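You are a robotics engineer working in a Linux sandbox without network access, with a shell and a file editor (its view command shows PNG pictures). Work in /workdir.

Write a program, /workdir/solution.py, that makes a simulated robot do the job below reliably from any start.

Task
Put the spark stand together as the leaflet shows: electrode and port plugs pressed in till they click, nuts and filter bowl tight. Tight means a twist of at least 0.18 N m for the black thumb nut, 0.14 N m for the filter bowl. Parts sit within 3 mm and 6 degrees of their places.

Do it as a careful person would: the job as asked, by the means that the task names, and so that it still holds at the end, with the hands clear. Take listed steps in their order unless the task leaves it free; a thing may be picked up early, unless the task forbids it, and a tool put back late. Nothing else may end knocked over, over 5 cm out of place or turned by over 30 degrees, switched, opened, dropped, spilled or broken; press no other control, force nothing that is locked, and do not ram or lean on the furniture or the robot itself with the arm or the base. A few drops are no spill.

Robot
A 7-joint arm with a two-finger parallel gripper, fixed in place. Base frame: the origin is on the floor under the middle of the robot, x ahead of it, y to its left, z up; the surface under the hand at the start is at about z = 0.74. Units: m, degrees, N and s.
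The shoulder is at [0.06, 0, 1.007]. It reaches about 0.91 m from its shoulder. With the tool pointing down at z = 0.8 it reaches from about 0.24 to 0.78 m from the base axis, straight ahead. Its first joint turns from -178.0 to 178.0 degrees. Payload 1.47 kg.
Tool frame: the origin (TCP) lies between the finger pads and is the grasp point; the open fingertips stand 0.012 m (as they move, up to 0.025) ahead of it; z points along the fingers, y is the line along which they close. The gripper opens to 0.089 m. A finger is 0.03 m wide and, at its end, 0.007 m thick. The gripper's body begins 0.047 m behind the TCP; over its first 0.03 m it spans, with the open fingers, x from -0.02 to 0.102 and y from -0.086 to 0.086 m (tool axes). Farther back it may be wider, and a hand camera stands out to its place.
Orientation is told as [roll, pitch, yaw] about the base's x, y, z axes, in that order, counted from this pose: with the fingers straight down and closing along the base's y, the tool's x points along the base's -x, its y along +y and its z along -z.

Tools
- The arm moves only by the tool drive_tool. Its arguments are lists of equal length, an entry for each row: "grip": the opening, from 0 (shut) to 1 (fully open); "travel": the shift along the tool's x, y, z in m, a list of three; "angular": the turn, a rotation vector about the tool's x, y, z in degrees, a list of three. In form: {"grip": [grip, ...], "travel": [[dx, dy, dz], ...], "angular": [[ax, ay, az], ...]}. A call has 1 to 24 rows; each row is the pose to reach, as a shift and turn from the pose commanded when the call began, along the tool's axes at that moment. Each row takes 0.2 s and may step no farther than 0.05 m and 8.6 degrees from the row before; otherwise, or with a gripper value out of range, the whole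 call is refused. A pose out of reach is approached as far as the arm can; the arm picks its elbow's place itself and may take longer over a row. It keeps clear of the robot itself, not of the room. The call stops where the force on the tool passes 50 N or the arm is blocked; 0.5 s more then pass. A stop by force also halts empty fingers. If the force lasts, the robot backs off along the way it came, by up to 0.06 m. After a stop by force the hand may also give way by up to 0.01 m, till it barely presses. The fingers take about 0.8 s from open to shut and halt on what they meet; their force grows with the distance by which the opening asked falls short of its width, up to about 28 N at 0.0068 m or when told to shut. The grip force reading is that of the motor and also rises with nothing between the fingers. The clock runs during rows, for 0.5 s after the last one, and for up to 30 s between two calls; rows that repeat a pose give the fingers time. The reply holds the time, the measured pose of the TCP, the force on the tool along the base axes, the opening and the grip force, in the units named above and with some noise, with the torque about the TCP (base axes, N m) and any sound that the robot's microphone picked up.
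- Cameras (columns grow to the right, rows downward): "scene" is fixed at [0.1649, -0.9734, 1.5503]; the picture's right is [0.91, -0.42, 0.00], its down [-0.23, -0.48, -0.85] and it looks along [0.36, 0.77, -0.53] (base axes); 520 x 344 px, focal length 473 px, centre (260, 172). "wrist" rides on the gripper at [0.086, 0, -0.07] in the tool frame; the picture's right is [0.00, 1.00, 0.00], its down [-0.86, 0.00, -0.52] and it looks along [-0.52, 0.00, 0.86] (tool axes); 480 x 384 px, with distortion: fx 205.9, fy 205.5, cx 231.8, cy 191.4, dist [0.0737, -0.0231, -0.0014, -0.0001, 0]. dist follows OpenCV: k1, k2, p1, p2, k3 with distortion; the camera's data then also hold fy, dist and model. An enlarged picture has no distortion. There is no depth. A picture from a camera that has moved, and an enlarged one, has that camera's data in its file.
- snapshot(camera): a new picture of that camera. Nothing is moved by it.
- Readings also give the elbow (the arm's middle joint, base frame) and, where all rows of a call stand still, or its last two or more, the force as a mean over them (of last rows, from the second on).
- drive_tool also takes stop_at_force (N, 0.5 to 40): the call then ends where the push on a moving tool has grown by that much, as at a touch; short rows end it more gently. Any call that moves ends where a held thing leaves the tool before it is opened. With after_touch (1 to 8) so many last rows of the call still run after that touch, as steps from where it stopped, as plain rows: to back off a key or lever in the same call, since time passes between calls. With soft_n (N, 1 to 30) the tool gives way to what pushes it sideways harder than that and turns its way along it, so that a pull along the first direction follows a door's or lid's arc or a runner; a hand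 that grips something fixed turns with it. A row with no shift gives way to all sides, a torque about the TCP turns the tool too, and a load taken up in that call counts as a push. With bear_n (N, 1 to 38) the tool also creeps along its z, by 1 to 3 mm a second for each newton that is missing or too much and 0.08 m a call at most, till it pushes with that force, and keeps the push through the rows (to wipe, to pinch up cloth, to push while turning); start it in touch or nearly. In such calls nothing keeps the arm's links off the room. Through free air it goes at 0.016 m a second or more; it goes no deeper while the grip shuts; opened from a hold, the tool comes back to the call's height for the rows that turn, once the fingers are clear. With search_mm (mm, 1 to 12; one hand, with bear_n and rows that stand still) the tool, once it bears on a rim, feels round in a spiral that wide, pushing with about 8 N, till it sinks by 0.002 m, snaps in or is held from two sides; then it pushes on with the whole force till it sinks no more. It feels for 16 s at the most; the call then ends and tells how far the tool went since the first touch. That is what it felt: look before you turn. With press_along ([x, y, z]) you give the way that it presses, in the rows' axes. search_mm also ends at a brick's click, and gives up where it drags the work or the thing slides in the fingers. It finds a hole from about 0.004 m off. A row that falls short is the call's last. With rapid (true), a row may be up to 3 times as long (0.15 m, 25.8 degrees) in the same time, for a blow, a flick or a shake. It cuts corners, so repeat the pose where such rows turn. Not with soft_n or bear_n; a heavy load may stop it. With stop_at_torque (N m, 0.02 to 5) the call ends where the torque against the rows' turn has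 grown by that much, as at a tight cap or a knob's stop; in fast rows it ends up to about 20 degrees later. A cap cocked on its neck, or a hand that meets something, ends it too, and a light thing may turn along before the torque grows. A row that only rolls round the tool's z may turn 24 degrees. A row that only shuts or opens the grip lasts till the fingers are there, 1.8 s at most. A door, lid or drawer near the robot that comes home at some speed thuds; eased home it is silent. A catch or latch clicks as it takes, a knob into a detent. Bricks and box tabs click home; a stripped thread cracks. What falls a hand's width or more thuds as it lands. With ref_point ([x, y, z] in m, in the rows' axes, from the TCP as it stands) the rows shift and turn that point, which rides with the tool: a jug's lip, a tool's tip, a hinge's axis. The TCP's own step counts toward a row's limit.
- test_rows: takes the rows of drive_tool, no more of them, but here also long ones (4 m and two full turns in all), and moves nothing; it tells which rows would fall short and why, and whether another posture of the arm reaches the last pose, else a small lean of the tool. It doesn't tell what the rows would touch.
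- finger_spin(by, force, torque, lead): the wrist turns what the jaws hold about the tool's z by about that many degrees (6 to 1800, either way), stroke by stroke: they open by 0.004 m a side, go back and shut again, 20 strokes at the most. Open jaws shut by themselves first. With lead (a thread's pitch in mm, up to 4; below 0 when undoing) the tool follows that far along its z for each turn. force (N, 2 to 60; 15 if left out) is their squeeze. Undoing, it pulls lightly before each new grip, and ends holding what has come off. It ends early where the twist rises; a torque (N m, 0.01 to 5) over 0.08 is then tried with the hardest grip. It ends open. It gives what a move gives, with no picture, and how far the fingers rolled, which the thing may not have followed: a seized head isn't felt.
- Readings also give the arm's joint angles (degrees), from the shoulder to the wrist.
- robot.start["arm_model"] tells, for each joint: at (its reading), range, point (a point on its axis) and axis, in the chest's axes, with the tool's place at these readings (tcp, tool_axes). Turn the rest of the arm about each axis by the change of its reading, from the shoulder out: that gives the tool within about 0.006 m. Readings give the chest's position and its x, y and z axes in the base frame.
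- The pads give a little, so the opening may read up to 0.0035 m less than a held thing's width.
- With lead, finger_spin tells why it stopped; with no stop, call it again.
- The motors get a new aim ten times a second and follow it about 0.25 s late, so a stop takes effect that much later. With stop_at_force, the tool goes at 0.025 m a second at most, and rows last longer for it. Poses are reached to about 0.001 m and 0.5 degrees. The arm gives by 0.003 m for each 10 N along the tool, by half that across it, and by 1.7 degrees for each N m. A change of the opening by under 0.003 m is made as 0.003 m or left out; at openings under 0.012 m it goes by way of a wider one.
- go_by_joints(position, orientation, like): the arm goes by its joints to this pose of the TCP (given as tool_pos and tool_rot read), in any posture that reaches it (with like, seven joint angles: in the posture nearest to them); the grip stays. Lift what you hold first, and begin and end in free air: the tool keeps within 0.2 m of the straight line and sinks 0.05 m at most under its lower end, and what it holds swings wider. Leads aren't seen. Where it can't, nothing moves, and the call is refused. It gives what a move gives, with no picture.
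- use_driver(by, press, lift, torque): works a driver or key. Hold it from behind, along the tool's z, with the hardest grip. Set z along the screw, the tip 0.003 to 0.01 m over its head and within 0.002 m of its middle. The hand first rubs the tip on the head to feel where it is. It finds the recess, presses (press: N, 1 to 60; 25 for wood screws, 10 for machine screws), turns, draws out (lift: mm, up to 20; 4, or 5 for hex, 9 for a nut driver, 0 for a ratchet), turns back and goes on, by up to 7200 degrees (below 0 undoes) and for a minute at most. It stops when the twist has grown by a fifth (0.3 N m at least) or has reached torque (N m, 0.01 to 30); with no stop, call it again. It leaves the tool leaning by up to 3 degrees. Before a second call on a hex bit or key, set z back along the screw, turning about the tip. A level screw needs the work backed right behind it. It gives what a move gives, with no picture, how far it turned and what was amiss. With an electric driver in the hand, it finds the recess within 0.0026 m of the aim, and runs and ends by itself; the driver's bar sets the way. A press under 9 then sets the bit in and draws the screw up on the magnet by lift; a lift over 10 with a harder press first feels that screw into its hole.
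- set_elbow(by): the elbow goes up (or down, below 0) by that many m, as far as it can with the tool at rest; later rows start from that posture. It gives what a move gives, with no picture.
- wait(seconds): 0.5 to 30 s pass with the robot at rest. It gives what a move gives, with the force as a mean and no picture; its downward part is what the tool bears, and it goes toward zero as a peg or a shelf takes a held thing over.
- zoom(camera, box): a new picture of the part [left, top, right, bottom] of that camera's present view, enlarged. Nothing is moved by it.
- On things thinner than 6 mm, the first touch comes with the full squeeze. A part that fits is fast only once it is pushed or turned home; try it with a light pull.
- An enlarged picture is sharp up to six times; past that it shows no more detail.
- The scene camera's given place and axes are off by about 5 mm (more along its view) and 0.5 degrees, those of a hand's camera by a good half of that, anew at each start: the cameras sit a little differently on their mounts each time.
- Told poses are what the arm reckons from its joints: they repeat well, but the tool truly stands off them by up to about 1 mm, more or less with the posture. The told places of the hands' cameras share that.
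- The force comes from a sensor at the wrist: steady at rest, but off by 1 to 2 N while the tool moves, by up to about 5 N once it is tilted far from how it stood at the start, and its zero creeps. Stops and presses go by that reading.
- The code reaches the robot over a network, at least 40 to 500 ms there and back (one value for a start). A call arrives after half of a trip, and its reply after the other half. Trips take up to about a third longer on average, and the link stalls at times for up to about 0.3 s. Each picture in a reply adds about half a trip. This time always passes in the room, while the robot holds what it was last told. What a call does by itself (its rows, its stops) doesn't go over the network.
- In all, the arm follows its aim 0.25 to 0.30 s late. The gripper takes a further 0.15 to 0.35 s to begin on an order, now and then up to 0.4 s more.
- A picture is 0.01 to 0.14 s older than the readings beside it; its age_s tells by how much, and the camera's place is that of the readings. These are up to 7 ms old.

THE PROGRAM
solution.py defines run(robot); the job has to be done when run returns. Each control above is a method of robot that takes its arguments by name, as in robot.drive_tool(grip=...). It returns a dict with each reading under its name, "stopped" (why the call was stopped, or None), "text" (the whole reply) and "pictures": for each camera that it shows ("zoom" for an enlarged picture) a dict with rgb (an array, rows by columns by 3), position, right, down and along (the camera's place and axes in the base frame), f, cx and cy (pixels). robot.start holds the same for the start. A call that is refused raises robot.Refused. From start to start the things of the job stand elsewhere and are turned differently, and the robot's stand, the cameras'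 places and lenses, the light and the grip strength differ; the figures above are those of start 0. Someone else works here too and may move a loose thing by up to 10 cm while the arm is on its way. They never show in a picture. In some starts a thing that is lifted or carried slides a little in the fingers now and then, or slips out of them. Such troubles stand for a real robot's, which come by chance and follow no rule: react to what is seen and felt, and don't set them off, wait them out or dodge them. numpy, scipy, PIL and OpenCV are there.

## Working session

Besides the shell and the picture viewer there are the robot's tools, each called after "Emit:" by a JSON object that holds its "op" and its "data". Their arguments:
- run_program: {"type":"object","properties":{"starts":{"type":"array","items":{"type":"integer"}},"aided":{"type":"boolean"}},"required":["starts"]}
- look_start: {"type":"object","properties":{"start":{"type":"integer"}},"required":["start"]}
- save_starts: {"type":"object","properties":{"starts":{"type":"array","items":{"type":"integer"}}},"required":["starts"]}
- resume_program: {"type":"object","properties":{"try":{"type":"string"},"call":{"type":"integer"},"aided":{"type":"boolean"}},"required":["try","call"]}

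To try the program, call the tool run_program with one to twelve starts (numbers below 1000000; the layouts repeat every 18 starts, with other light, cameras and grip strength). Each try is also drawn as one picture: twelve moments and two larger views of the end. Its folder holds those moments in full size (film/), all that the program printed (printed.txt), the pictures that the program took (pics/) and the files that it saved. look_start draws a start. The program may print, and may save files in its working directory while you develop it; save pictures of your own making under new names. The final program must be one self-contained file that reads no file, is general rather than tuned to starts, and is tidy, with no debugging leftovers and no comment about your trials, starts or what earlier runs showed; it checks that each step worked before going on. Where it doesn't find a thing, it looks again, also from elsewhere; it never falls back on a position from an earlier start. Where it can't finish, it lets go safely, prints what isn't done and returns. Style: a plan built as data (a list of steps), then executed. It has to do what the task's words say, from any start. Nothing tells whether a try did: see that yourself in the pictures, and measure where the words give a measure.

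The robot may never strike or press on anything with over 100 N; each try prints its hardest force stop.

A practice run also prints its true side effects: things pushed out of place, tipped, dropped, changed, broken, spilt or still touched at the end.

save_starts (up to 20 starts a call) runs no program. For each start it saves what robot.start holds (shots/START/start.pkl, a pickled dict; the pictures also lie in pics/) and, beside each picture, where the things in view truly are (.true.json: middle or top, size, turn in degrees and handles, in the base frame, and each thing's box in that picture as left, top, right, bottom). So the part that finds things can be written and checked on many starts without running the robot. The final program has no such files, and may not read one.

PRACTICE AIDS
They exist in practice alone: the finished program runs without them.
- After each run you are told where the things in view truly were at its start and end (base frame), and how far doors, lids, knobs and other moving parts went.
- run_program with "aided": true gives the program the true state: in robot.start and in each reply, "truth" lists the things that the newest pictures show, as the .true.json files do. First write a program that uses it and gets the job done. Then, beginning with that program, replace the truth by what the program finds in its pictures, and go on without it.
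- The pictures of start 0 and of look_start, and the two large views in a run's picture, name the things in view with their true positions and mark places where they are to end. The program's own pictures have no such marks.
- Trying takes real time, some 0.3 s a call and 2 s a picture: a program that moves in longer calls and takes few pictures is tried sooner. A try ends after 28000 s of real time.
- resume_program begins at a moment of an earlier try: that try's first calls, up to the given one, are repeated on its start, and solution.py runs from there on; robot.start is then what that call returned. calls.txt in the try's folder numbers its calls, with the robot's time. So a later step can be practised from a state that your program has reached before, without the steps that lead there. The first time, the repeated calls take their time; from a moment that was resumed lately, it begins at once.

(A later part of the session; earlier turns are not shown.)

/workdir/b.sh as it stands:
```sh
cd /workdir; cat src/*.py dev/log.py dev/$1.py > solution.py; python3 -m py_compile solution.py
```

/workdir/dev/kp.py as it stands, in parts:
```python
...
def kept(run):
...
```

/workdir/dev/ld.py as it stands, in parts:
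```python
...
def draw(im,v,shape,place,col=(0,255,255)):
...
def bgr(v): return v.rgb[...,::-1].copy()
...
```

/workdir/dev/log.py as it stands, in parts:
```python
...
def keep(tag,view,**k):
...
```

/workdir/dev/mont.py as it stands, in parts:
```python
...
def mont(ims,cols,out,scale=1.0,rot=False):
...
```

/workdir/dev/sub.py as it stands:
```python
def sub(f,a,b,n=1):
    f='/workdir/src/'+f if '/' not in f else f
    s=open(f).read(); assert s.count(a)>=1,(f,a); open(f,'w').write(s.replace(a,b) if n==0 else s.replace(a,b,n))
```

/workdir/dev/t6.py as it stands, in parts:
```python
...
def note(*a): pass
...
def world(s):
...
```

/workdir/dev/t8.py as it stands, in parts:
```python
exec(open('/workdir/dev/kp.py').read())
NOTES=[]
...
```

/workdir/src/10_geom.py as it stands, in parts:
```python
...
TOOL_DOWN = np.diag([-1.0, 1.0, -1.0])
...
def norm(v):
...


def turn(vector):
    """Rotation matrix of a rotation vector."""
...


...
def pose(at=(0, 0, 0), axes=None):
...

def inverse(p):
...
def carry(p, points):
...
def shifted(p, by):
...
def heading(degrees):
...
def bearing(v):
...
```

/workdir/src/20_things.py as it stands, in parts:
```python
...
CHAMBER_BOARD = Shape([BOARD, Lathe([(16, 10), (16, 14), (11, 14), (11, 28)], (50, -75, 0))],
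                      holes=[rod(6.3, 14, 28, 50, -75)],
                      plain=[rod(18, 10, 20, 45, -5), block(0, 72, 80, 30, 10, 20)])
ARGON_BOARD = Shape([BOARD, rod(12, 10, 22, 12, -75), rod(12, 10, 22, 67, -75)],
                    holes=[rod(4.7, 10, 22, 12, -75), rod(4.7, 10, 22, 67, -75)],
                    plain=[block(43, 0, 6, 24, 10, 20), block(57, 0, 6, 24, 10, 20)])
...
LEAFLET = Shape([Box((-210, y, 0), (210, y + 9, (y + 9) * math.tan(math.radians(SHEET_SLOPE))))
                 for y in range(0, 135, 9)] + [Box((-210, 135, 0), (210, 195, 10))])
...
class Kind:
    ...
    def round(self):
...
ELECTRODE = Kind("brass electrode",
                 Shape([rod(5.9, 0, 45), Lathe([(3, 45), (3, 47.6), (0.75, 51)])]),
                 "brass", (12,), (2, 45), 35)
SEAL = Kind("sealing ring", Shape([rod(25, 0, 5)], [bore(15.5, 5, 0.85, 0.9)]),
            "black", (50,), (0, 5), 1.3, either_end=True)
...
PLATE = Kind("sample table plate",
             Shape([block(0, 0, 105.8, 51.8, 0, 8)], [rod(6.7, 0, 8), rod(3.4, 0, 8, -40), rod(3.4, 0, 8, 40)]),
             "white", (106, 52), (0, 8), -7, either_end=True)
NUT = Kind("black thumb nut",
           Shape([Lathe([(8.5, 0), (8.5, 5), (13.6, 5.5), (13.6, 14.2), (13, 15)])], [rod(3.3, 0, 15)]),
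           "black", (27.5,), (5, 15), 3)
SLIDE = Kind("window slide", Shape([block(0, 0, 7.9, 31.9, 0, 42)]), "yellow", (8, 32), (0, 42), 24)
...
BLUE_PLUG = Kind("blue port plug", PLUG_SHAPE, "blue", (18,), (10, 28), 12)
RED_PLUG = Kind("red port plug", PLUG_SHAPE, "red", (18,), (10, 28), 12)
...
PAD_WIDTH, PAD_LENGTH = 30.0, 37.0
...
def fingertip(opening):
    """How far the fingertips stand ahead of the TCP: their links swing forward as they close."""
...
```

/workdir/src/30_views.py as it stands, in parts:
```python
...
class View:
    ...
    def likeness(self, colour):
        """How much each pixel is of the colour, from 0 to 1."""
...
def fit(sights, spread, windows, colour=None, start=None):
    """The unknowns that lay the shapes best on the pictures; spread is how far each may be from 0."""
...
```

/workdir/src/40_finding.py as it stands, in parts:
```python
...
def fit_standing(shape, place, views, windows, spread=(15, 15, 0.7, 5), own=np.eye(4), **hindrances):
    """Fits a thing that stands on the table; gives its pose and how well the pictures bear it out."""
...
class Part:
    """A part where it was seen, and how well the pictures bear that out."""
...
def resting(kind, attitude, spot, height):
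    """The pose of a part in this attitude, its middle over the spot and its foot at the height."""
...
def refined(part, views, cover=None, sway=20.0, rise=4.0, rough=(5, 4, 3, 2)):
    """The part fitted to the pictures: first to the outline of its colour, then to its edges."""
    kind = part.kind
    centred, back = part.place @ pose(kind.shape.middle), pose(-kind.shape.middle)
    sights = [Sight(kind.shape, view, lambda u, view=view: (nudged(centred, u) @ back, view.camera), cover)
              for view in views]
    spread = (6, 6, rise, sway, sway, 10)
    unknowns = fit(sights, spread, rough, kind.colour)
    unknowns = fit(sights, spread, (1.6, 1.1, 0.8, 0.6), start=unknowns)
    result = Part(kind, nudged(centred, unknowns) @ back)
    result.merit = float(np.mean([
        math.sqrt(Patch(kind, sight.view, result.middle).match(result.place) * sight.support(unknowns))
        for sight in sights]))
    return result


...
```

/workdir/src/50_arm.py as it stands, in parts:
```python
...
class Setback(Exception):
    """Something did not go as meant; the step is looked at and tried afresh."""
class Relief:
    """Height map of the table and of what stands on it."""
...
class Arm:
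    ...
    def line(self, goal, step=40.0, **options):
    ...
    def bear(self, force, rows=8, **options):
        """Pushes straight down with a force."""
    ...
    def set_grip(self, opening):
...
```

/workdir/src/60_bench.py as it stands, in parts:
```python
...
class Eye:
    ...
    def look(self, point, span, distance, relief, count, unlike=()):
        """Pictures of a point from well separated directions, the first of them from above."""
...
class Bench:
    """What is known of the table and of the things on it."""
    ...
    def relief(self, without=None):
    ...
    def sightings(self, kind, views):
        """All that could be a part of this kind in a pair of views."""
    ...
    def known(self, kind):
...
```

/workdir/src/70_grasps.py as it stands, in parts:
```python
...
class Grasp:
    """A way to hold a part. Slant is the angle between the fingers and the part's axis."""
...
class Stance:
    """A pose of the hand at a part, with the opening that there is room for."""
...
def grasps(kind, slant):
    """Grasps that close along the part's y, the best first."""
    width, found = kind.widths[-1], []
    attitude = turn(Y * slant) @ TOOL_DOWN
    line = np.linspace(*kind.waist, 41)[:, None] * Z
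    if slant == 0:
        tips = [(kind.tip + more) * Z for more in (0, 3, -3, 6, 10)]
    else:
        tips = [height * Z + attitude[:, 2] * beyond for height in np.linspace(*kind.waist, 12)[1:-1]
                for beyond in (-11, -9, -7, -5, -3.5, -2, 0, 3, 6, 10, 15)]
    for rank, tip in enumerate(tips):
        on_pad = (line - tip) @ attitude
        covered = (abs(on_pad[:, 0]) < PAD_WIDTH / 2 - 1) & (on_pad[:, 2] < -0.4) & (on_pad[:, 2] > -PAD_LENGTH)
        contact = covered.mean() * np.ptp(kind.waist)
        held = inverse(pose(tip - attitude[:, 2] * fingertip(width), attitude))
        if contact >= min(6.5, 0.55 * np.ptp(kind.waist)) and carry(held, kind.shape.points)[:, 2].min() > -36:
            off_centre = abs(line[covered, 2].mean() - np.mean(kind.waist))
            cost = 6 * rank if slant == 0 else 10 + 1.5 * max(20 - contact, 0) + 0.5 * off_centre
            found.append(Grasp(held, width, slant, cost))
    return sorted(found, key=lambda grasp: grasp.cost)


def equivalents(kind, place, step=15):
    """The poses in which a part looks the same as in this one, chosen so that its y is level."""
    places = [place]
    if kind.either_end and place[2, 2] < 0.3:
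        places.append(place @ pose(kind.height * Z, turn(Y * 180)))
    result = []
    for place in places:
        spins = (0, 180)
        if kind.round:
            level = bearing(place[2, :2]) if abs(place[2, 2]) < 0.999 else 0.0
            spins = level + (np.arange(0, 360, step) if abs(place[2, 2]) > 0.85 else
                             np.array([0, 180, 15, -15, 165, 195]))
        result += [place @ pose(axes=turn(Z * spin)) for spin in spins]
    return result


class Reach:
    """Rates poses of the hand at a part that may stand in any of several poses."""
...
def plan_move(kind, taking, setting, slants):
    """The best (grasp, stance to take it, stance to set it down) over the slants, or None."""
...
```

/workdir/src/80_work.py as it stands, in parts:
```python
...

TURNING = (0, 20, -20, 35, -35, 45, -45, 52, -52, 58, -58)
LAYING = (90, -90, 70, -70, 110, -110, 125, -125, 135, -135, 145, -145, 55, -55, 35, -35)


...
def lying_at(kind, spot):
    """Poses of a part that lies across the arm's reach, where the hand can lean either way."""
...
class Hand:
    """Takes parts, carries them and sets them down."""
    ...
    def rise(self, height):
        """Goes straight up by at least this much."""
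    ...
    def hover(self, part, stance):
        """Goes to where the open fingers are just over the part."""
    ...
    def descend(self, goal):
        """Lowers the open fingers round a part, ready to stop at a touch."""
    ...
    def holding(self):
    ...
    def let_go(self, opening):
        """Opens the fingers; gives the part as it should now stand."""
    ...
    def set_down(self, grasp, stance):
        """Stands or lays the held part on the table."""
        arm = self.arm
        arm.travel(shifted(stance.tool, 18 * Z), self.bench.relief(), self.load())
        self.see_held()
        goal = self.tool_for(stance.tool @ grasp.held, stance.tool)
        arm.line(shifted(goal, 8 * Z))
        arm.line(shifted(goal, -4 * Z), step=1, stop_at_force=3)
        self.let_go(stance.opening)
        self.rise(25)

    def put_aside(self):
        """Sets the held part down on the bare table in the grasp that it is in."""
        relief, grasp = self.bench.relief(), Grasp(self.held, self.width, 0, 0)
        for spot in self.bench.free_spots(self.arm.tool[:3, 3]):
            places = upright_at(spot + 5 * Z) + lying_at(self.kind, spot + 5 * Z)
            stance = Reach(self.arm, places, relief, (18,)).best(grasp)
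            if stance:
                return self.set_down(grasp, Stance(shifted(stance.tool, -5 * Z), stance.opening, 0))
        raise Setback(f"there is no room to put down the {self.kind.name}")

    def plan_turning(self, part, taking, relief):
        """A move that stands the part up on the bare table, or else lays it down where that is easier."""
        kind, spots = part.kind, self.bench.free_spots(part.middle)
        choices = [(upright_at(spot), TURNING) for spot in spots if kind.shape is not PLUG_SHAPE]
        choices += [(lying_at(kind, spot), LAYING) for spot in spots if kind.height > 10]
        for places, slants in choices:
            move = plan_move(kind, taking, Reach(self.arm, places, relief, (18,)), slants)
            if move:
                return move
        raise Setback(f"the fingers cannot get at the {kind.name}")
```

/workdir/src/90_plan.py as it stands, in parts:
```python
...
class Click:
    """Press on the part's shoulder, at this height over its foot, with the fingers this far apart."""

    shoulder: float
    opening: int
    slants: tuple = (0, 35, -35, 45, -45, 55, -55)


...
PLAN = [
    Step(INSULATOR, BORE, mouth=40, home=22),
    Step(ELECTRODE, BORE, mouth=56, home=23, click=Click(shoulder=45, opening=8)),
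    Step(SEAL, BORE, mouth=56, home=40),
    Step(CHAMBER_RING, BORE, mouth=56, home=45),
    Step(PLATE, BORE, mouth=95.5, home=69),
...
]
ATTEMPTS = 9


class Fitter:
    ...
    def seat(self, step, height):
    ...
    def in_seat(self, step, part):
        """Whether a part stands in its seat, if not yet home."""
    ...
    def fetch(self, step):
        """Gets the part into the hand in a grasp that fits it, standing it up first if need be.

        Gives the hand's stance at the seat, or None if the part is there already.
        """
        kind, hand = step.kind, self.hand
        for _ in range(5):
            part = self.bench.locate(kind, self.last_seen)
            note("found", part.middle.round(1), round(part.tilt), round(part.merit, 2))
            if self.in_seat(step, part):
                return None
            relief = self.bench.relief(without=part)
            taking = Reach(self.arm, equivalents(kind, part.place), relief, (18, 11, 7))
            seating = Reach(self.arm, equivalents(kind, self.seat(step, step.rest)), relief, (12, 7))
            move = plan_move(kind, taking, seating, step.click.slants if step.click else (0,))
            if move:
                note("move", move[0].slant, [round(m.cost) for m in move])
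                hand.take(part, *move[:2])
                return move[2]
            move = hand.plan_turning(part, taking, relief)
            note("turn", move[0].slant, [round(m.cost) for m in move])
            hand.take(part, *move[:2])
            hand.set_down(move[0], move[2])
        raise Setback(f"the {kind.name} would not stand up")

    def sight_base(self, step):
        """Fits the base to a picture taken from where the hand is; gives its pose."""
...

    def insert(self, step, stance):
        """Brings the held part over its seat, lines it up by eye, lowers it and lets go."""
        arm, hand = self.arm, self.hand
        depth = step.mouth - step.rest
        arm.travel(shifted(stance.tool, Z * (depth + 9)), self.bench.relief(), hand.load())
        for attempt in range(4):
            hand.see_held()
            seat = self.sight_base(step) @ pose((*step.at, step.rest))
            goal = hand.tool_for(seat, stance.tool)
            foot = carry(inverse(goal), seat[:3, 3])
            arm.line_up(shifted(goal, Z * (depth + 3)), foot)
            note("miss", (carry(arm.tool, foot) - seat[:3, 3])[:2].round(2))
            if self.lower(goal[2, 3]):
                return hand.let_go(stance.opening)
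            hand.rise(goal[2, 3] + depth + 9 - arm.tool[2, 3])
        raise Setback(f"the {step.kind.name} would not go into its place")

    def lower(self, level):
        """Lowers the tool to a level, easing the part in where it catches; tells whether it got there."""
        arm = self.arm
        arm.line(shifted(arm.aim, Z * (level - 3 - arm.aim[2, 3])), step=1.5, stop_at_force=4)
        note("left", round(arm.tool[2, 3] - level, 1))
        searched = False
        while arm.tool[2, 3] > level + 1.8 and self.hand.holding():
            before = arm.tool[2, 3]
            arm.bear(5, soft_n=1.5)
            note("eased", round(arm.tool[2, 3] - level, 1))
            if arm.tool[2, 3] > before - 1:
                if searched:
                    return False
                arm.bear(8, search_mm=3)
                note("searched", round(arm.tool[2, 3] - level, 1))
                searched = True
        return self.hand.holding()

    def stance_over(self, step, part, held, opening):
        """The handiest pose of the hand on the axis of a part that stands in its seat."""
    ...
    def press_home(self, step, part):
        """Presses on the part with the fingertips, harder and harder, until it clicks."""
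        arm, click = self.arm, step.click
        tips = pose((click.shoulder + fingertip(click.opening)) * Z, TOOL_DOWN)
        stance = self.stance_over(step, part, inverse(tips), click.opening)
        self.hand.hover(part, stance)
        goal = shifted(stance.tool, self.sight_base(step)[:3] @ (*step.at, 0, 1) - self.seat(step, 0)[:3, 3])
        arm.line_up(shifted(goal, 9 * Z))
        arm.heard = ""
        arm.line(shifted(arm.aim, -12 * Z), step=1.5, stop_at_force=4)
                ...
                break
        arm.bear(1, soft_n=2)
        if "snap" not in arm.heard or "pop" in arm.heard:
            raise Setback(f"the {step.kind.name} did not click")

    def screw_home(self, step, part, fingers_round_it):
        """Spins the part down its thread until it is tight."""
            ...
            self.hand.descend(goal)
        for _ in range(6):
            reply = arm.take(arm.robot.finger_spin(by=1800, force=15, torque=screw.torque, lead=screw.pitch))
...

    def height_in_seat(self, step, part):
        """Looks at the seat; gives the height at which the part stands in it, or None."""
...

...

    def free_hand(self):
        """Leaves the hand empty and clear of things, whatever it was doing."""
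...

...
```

```bash
cd /workdir; python3 - <<'E'
exec(open('dev/sub.py').read())
f='90_plan.py'
sub(f,'''    opening: int
    slants: tuple = (0, 35, -35, 45, -45, 55, -55)
''','''    opening: int
''')
sub(f,"step.click.slants if step.click else (0,))","SEATING.get(kind, SLIGHT))")
sub('80_work.py','''TURNING = (0, 20, -20, 35, -35, 45, -45, 52, -52, 58, -58)
LAYING = (90, -90, 70, -70, 110, -110, 125, -125, 135, -135, 145, -145, 55, -55, 35, -35)
''','''def both_ways(*slants):
    return tuple(dict.fromkeys(sign * slant for slant in slants for sign in (1, -1)))


# The slants of the fingers to try when a part goes into its seat, is stood up, or is laid down.
SLIGHT = both_ways(0, 15, 30)
SEATING = dict.fromkeys((BLUE_PLUG, RED_PLUG, SLIDE), both_ways(0, 15, 30, 45, 55, 62))
TURNING = both_ways(0, 20, 35, 45, 52, 58, 64)
LAYING = both_ways(90, 70, 110, 125, 135, 145, 55, 35)
''')
sub(f,'''            if self.lower(goal[2, 3]):
                return hand.let_go(stance.opening)
''','''            if self.lower(goal[2, 3]) < max(depth - 8, CLOSE_ENOUGH) and hand.holding():
                return hand.let_go(stance.opening)
''')
sub(f,'''easing the part in where it catches; tells whether it got there."""''','''easing the part in where it catches; tells how far it fell short."""''')
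sub(f,'''        while arm.tool[2, 3] > level + 1.8 and''','''        while arm.tool[2, 3] > level + CLOSE_ENOUGH and''')
sub(f,'''                if searched:
                    return False
''','''                if searched:
                    break
''')
sub(f,'''        return self.hand.holding()

    def stance_over''','''        return arm.tool[2, 3] - level

    def stance_over''')
sub(f,"ATTEMPTS = 9\n","ATTEMPTS = 9\nCLOSE_ENOUGH = 1.8\n")
sub(f,'''        arm.bear(1, soft_n=2)
''','''        arm.bear(1, soft_n=2)
        arm.set_grip(click.opening + 8)
''')
s=open('src/'+f).read()
a=s.index("    def screw_home"); b=s.index("        for _ in range(6):")
s=s[:a]+'''    def screw_home(self, step, part):
        """Spins the part down its thread until it is tight."""
        arm, screw, grasp = self.arm, step.screw, grasps(step.kind, 0)[0]
        stance = self.stance_over(step, part, grasp.held, round(grasp.width + 12))
        self.hand.hover(part, stance)
        goal = shifted(stance.tool, self.drift(step) + Z * (part.place[2, 3] - self.seat(step, step.rest)[2, 3]))
        self.hand.descend(goal)
'''+s[b:]
a=s.index("    def height_in_seat"); b=s.index("    def free_hand")
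s=s[:a]+'''    def check_seated(self, step, part, highest):
        """Looks at the seat, to make sure that the part stands in it, and no higher than it should."""
        self.hand.rise(20)
        top = self.seat(step, step.home + step.kind.height)[:3, 3]
        views = self.eye.look(top, 2 * step.kind.shape.reach + 50, 150, self.bench.relief(), 2)
        for view in views:
            keep("seat", view, kind=step.kind.name, base=self.bench.base)
        fits = [fit_standing(step.kind.shape, self.seat(step, height), views, (1.6, 1.1, 0.8, 0.6),
                             (0.5, 0.5, 2, 0.5), cover=self.bench.relief(without=part))
                for height in np.arange(step.home, step.rest + 5, 2.0)]
        place, support = max(fits, key=lambda found: found[1])
        note("seat", (inverse(self.seat(step, step.home)) @ place)[:3, 3].round(1), round(support, 2))
        if support > 0.4:
            part.place = place
        if support <= 0.4 or not step.home - CLOSE_ENOUGH < place[2, 3] - self.bench.table < highest:
            raise Setback(f"the {step.kind.name} does not sit right in its place")

    def fit_part(self, step):
        """One step of the plan, from wherever the part is now."""
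        note("=====", step.kind.name)
        stance = self.fetch(step)
        part = self.insert(step, stance) if stance else next(
            part for part in self.bench.known(step.kind) if self.in_seat(step, part))
        self.last_seen = part.middle
        if step.screw or step.click:
            self.check_seated(step, part, step.rest + 2.5)
            (self.screw_home if step.screw else self.press_home)(step, part)
        self.check_seated(step, part, step.home + CLOSE_ENOUGH)
        self.bench.loose.remove(part)
        self.bench.wanted.remove(step.kind)
        self.bench.fitted.append(Part(step.kind, pose((*step.at, step.home))))
        self.last_seen = None

'''+s[b:]
s=s.replace("self.sight_base(step)[:3] @ (*step.at, 0, 1) - self.seat(step, 0)[:3, 3])","self.drift(step))")
s=s.replace('''    def insert(self, step, stance):''','''    def drift(self, step):
        """How far the seat, as seen from here, is off its known place."""
        return carry(self.sight_base(step), (*step.at, 0)) - self.seat(step, 0)[:3, 3]

    def insert(self, step, stance):''')
open('src/'+f,'w').write(s)
E
cat > dev/t9.py <<'E'
# planner dead ends for parts dropped anywhere
exec(open('/workdir/dev/t6.py').read().split("if __name__")[0])
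rng=np.random.default_rng(int(sys.argv[1])); out={}
def poses(kind):
    if kind is SLIDE: return {'flat':Y*90}
    if kind is PLATE: return {'flat':Y*0}
    if kind is SEAL: return {'flat':Y*0}
    if kind is NUT: return {'up':Y*0,'tilt':Y*30,'side':Y*90,'down':Y*180}
    if kind.either_end: return {'side':Y*90}
    if kind is ELECTRODE: return {'side':Y*90}
    return {'side':Y*90,'down':Y*180}
for s in rng.choice(18,6,replace=False):
    arm,base,things,th=world(s); b0=bearing(base[:3,3])
    for st in PLAN:
        kind=st.kind; rel=Relief(things,740)
        spots=[heading(b0+a)*r+740*Z for a,r in ((0,390),(17,400),(-17,400),(35,420))]
        hand=Hand(types.SimpleNamespace(arm=arm,eye=None,free_spots=lambda near:spots))
        for name,tilt in poses(kind).items():
            for _ in range(200):
                p=heading(b0+rng.uniform(-32,32))*rng.uniform(400,720); h=float(rel.height(p[None],0)[0])
                if rel.height(p[None],int(kind.shape.reach+8))[0]<h+1 and h<760: break
            place=resting(kind,turn(Z*rng.uniform(0,360))@turn(tilt),p,h); seq=[]
            for k in range(5):
                T=Reach(arm,equivalents(kind,place),rel,(18,11,7)); S=Reach(arm,equivalents(kind,base@pose((*st.at,st.rest))),rel,(12,7))
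                m=plan_move(kind,T,S,SEATING.get(kind,SLIGHT))
                if m: seq.append(f'S{m[0].slant}'); break
                try: m=hand.plan_turning(Part(kind,place),T,rel)
                except Setback: seq.append(f'FAIL{norm(p):.0f}'); break
                place=m[2].tool@m[0].held; seq.append(str(m[0].slant))
            out.setdefault(kind.name.split()[-1][:5]+kind.name[:2]+' '+name,[]).append(','.join(seq))
        things.append((kind.shape,base@pose((*st.at,st.home))))
for k,v in out.items(): print(k,' | '.join(v))
E
time python3 dev/t9.py 1
```

```text
insulce side -35,S0 | -45,S0 | -35,S0 | -35,S0 | -45,S0 | -45,S0
electbr side 64,S0 | 64,S0 | -90,64,S0 | 64,S0 | 64,S0 | 64,S0
ringse flat S0 | S0 | S0 | S0 | S0 | S0
ringco side S-30 | S-30 | S-30 | S-30 | S-30 | S-30
platesa flat S0 | S0 | S0 | S0 | S0 | S0
nutbl up S0 | S0 | S0 | S0 | S0 | S0 | S0 | S0 | S0 | S0 | S0 | S0
nutbl tilt S30 | S0 | S0 | S0 | S0 | S0 | S-30 | S0 | S-30 | S0 | S0 | S30
nutbl side 70,70,70,70,70 | 70,70,70,70,70 | -110,-125,-125,-125,-125 | -125,-125,-125,-125,-125 | 55,-125,-125,-125,-125 | 70,-125,-125,-125,-125 | -110,-125,-125,-125,-125 | 70,55,55,55,55 | -110,-125,-125,-125,-125 | 70,-125,-125,-125,-125 | -125,-125,-125,-125,-125 | 55,-125,-125,-125,-125
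nutbl down FAIL563 | FAIL676 | FAIL632 | FAIL591 | FAIL524 | FAIL563 | FAIL421 | FAIL523 | FAIL492 | FAIL454 | FAIL516 | FAIL427
slidewi flat 90,90,90,90,90 | 90,90,90,90,90 | 90,90,90,90,90 | -90,-90,-90,-90,-90 | -90,-90,-90,-90,-90 | -90,-90,-90,-90,-90
cartrfi side S-30 | S-30 | S-30 | S-30 | S-30 | S-30
bowlfi side S-30 | S-30 | S-30 | S-30 | S-30 | S-30
bowlfi down -125,-52,S0 | -135,S-30 | 125,S-30 | -125,S-30 | -135,S-30 | -135,S-30
plugbl side S62 | S62 | S55 | S62 | S55 | S55
plugbl down FAIL683 | FAIL460 | FAIL485 | FAIL558 | FAIL442 | FAIL532
plugre side S-55 | S-45 | S55 | S-45 | S62 | S55
plugre down FAIL420 | FAIL600 | FAIL426 | FAIL565 | FAIL693 | FAIL709
real	2m57.284s
user	2m57.403s
sys	0m0.048s
```

```bash
cd /workdir; python3 - <<'E'
exec(open('dev/sub.py').read())
s=open('src/70_grasps.py').read()
a=s.index("        tips = [height * Z + attitude"); b=s.index("    for rank, tip in")
s=s[:a]+'''        step = 1.5 if np.ptp(kind.waist) < 20 or kind is SLIDE else 3.0
        tips = [x * X + z * Z for x in np.arange(-15, 15.1, step)
                for z in np.arange(kind.waist[0] - 6, kind.waist[1] + 9, step)]
'''+s[b:]
s=s.replace("min(6.5, 0.55 * np.ptp(kind.waist))","min(5.5, 0.55 * np.ptp(kind.waist))")
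s=s.replace("10 + 1.5 * max(20 - contact, 0) + 0.5 * off_centre","10 + 1.5 * max(20 - contact, 0) + 0.5 * off_centre + 0.1 * abs(tip[0])")
open('src/70_grasps.py','w').write(s)
sub('80_work.py',"(BLUE_PLUG, RED_PLUG, SLIDE)","(NUT, SLIDE, BLUE_PLUG, RED_PLUG)")
s=open('dev/t9.py').read().replace("6,replace","3,replace")
open('dev/t9.py','w').write(s)
E
time python3 dev/t9.py 2
```

```text
insulce side -35,S0 | -35,S0 | -45,S0
electbr side 64,S0 | 64,S0 | 64,S0
ringse flat S0 | S0 | S0
ringco side S-30 | S-30 | S-30
platesa flat S0 | S0 | S0
nutbl up S0 | S0 | S0 | S0 | S0 | S0
nutbl tilt S0 | S0 | S0 | S0 | S0 | S0
nutbl side S-62 | S62 | 90,S62 | S62 | -125,S62 | S62
nutbl down FAIL432 | FAIL593 | FAIL579 | FAIL710 | FAIL538 | FAIL428
slidewi flat -90,-90,-90,-90,-90 | -90,-90,-90,-90,-90 | -90,-90,-90,-90,-90
cartrfi side S-30 | S-30 | S-30
bowlfi side 64,S0 | S-30 | S-30
bowlfi down 125,S-30 | 125,S-30 | -135,S-30
plugbl side S55 | S62 | S45
plugbl down FAIL502 | FAIL682 | FAIL419
plugre side S55 | S45 | S45
plugre down -135,S55 | FAIL404 | FAIL496
real	2m15.738s
user	2m15.789s
sys	0m0.079s
```

```bash
cd /workdir; python3 - <<'E'
exec(open('dev/sub.py').read())
s=open('src/70_grasps.py').read()
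a=s.index("    width, found = kind"); b=s.index("def equivalents")
s=s[:a]+'''    width, found = kind.widths[-1], []
    attitude = turn(Y * slant) @ TOOL_DOWN
    heights = np.linspace(*kind.waist, 41)
    lines = heights[:, None] * Z + np.array([0] if kind.round else [0, -2.5, 2.5])[:, None, None] * X
    if slant == 0:
        tips = [(kind.tip + more) * Z for more in (0, 3, -3, 6, 9, 13)]
    else:
        step = 1.5 if np.ptp(kind.waist) < 20 or kind is SLIDE else 3.0
        tips = [x * X + z * Z for x in np.arange(-15, 15.1, step)
                for z in np.arange(kind.waist[0] - 6, kind.waist[1] + 9, step)]
    for rank, tip in enumerate(tips):
        across, _, ahead = np.moveaxis((lines - tip) @ attitude, -1, 0)
        covered = max((abs(across) < PAD_WIDTH / 2 - 1) & (ahead < -0.4) & (ahead > -PAD_LENGTH), key=np.sum)
        contact = covered.mean() * np.ptp(kind.waist)
        held = inverse(pose(tip - attitude[:, 2] * fingertip(width), attitude))
        if contact >= min(5.5, 0.55 * np.ptp(kind.waist)) and carry(held, kind.shape.points)[:, 2].min() > -36:
            off_centre = abs(heights[covered].mean() - heights.mean()) + abs(tip[0]) / 5
            cost = 6 * rank if slant == 0 else 10 + 1.5 * max(20 - contact, 0) + 0.5 * off_centre
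            found.append(Grasp(held, width, slant, cost))
    return sorted(found, key=lambda grasp: grasp.cost)


'''+s[b:]
open('src/70_grasps.py','w').write(s)
sub('80_work.py','''        choices += [(lying_at(kind, spot), LAYING) for spot in spots if kind.height > 10]
''','''        choices += [(lying_at(kind, spot + Z * drop), LAYING) for drop in (0, 5) for spot in spots[:2]
                    if kind.height > 10]
''')
sub('80_work.py','''        arm.line(shifted(goal, -4 * Z), step=1, stop_at_force=3)''','''        arm.line(shifted(goal, -9 * Z), step=1, stop_at_force=3)''')
sub('80_work.py','''                return self.set_down(grasp, Stance(shifted(stance.tool, -5 * Z), stance.opening, 0))''','''                return self.set_down(grasp, stance)''')
s=open('dev/t9.py').read().replace("for name,tilt in poses(kind).items():","for name,tilt in poses(kind).items():\n            if len(sys.argv)>2 and not any(w in kind.name+' '+name for w in sys.argv[2:]): continue")
open('dev/t9.py','w').write(s)
E
time python3 dev/t9.py 2 'nut down' 'plug down' slide;  python3 - <<'E'
exec(open('/workdir/dev/kp.py').read())
import types
def note(*a): pass
exec(open('/workdir/dev/t6.py').read().split("if __name__")[0].split('\n',1)[1])
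r='015_start7'; K=kept(r); k=[k for k in K if k['tag']=='seat'][-1]
n=len(glob.glob(f'/workdir/runs/{r}/pics/*zoom.png'))
i0=sum(' zoom ' in l for l in open(f'/workdir/runs/{r}/log.txt').read().split('left the tool')[1].split('\n'))
first=open(f'/workdir/runs/{r}/log.txt').read().split('left the tool')[0].count(' zoom '); print(first,n)
L=open(f'/workdir/runs/{r}/log.txt').read(); first=L[:L.index('row 4: the held')].count(' zoom ')
vs=[view(r,first+j,0,k['mount']) for j in range(2)]
arm,base,things,th=world(7)
b=Bench(types.SimpleNamespace(arm=arm),[PLATE]); b.base=k['base']; b.boards=[t for t in things if t[0] in (CHAMBER_BOARD,ARGON_BOARD)]; b.leaflet=[t for t in things if t[0] is LEAFLET]
b.fitted=[Part(st.kind,pose((*st.at,st.home))) for st in PLAN[:4]]
ims=[bgr(v) for v in vs]; t0=time.time()
for p in b.sightings(PLATE,vs):
    print(p.middle,p.tilt,p.merit)
    for im,v in zip(ims,vs): draw(im,v,PLATE.shape,p.place)
print(time.time()-t0)
ims+=[cv2.cvtColor(np.uint8(v.likeness('white')*255),cv2.COLOR_GRAY2BGR) for v in vs]
mont(ims,2,'/workdir/pics/m.png',0.9)
E
```

```text
nutbl down -125,S45 | -125,S45 | -125,S55 | -125,S62 | -125,S45 | -125,S45
slidewi flat S45 | S-55 | S55
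plugbl down -125,S45 | -125,S-55 | -135,S45
plugre down -125,S45 | -125,S-55 | 135,S45
57 242
[502.6  82.9 804.3] 27.516955339317242 0.4580762928365677
1.7878186702728271
real	1m15.808s
user	1m15.663s
sys	0m0.080s
```

View /workdir/pics/m.png

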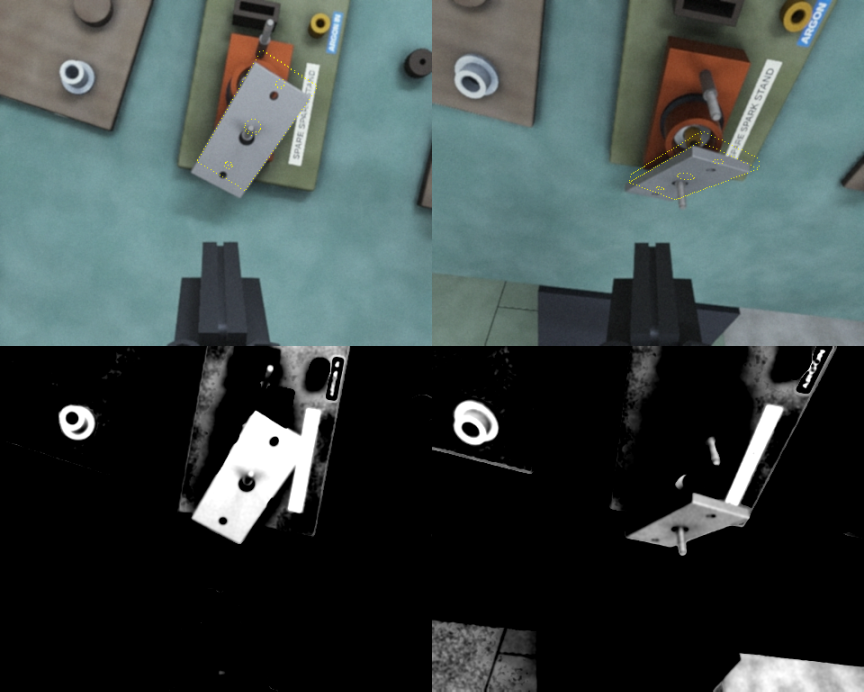

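```bash
cd /workdir; python3 - <<'E'
exec(open('dev/sub.py').read())
sub('40_finding.py','''    unknowns = fit(sights, spread, rough, kind.colour)
''','''    unknowns = fit(sights, spread, (12, 9, 7, *rough) if rough and kind is PLATE else rough, kind.colour)
''')
E
cat > dev/t10.py <<'E'
exec(open('/workdir/dev/kp.py').read())
exec(open('/workdir/dev/t6.py').read().split("if __name__")[0].split('\n',1)[1])
r='015_start7'; K=kept(r); k=[k for k in K if k['tag']=='seat'][-1]
L=open(f'/workdir/runs/{r}/log.txt').read(); first=L[:L.index('row 4: the held')].count(' zoom ')
vs=[view(r,first+j,0,k['mount']) for j in range(2)]
arm,base,things,th=world(7)
b=Bench(types.SimpleNamespace(arm=arm),[PLATE]); b.base=k['base']; b.boards=[t for t in things if t[0] in (CHAMBER_BOARD,ARGON_BOARD)]; b.leaflet=[t for t in things if t[0] is LEAFLET]
b.fitted=[Part(st.kind,pose((*st.at,st.home))) for st in PLAN[:4]]
for p in b.sightings(PLATE,vs):
    print(p.middle,p.tilt,p.merit)
    rel=b.relief(); st=PLAN[4]
    T=Reach(arm,equivalents(PLATE,p.place),rel,(18,11,7)); S=Reach(arm,equivalents(PLATE,b.base@pose((*st.at,st.rest))),rel,(12,7))
    m=plan_move(PLATE,T,S,SLIGHT); print(m and (m[0].slant,[x.cost for x in m]))
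E
python3 dev/t10.py; sh b.sh x1
```

```text
[492.1  85.8 807.2] 34.307110337720786 0.5699293392171697
(0, [6, np.float64(27.426034730200467), np.float64(2.9793746816302376)])
```

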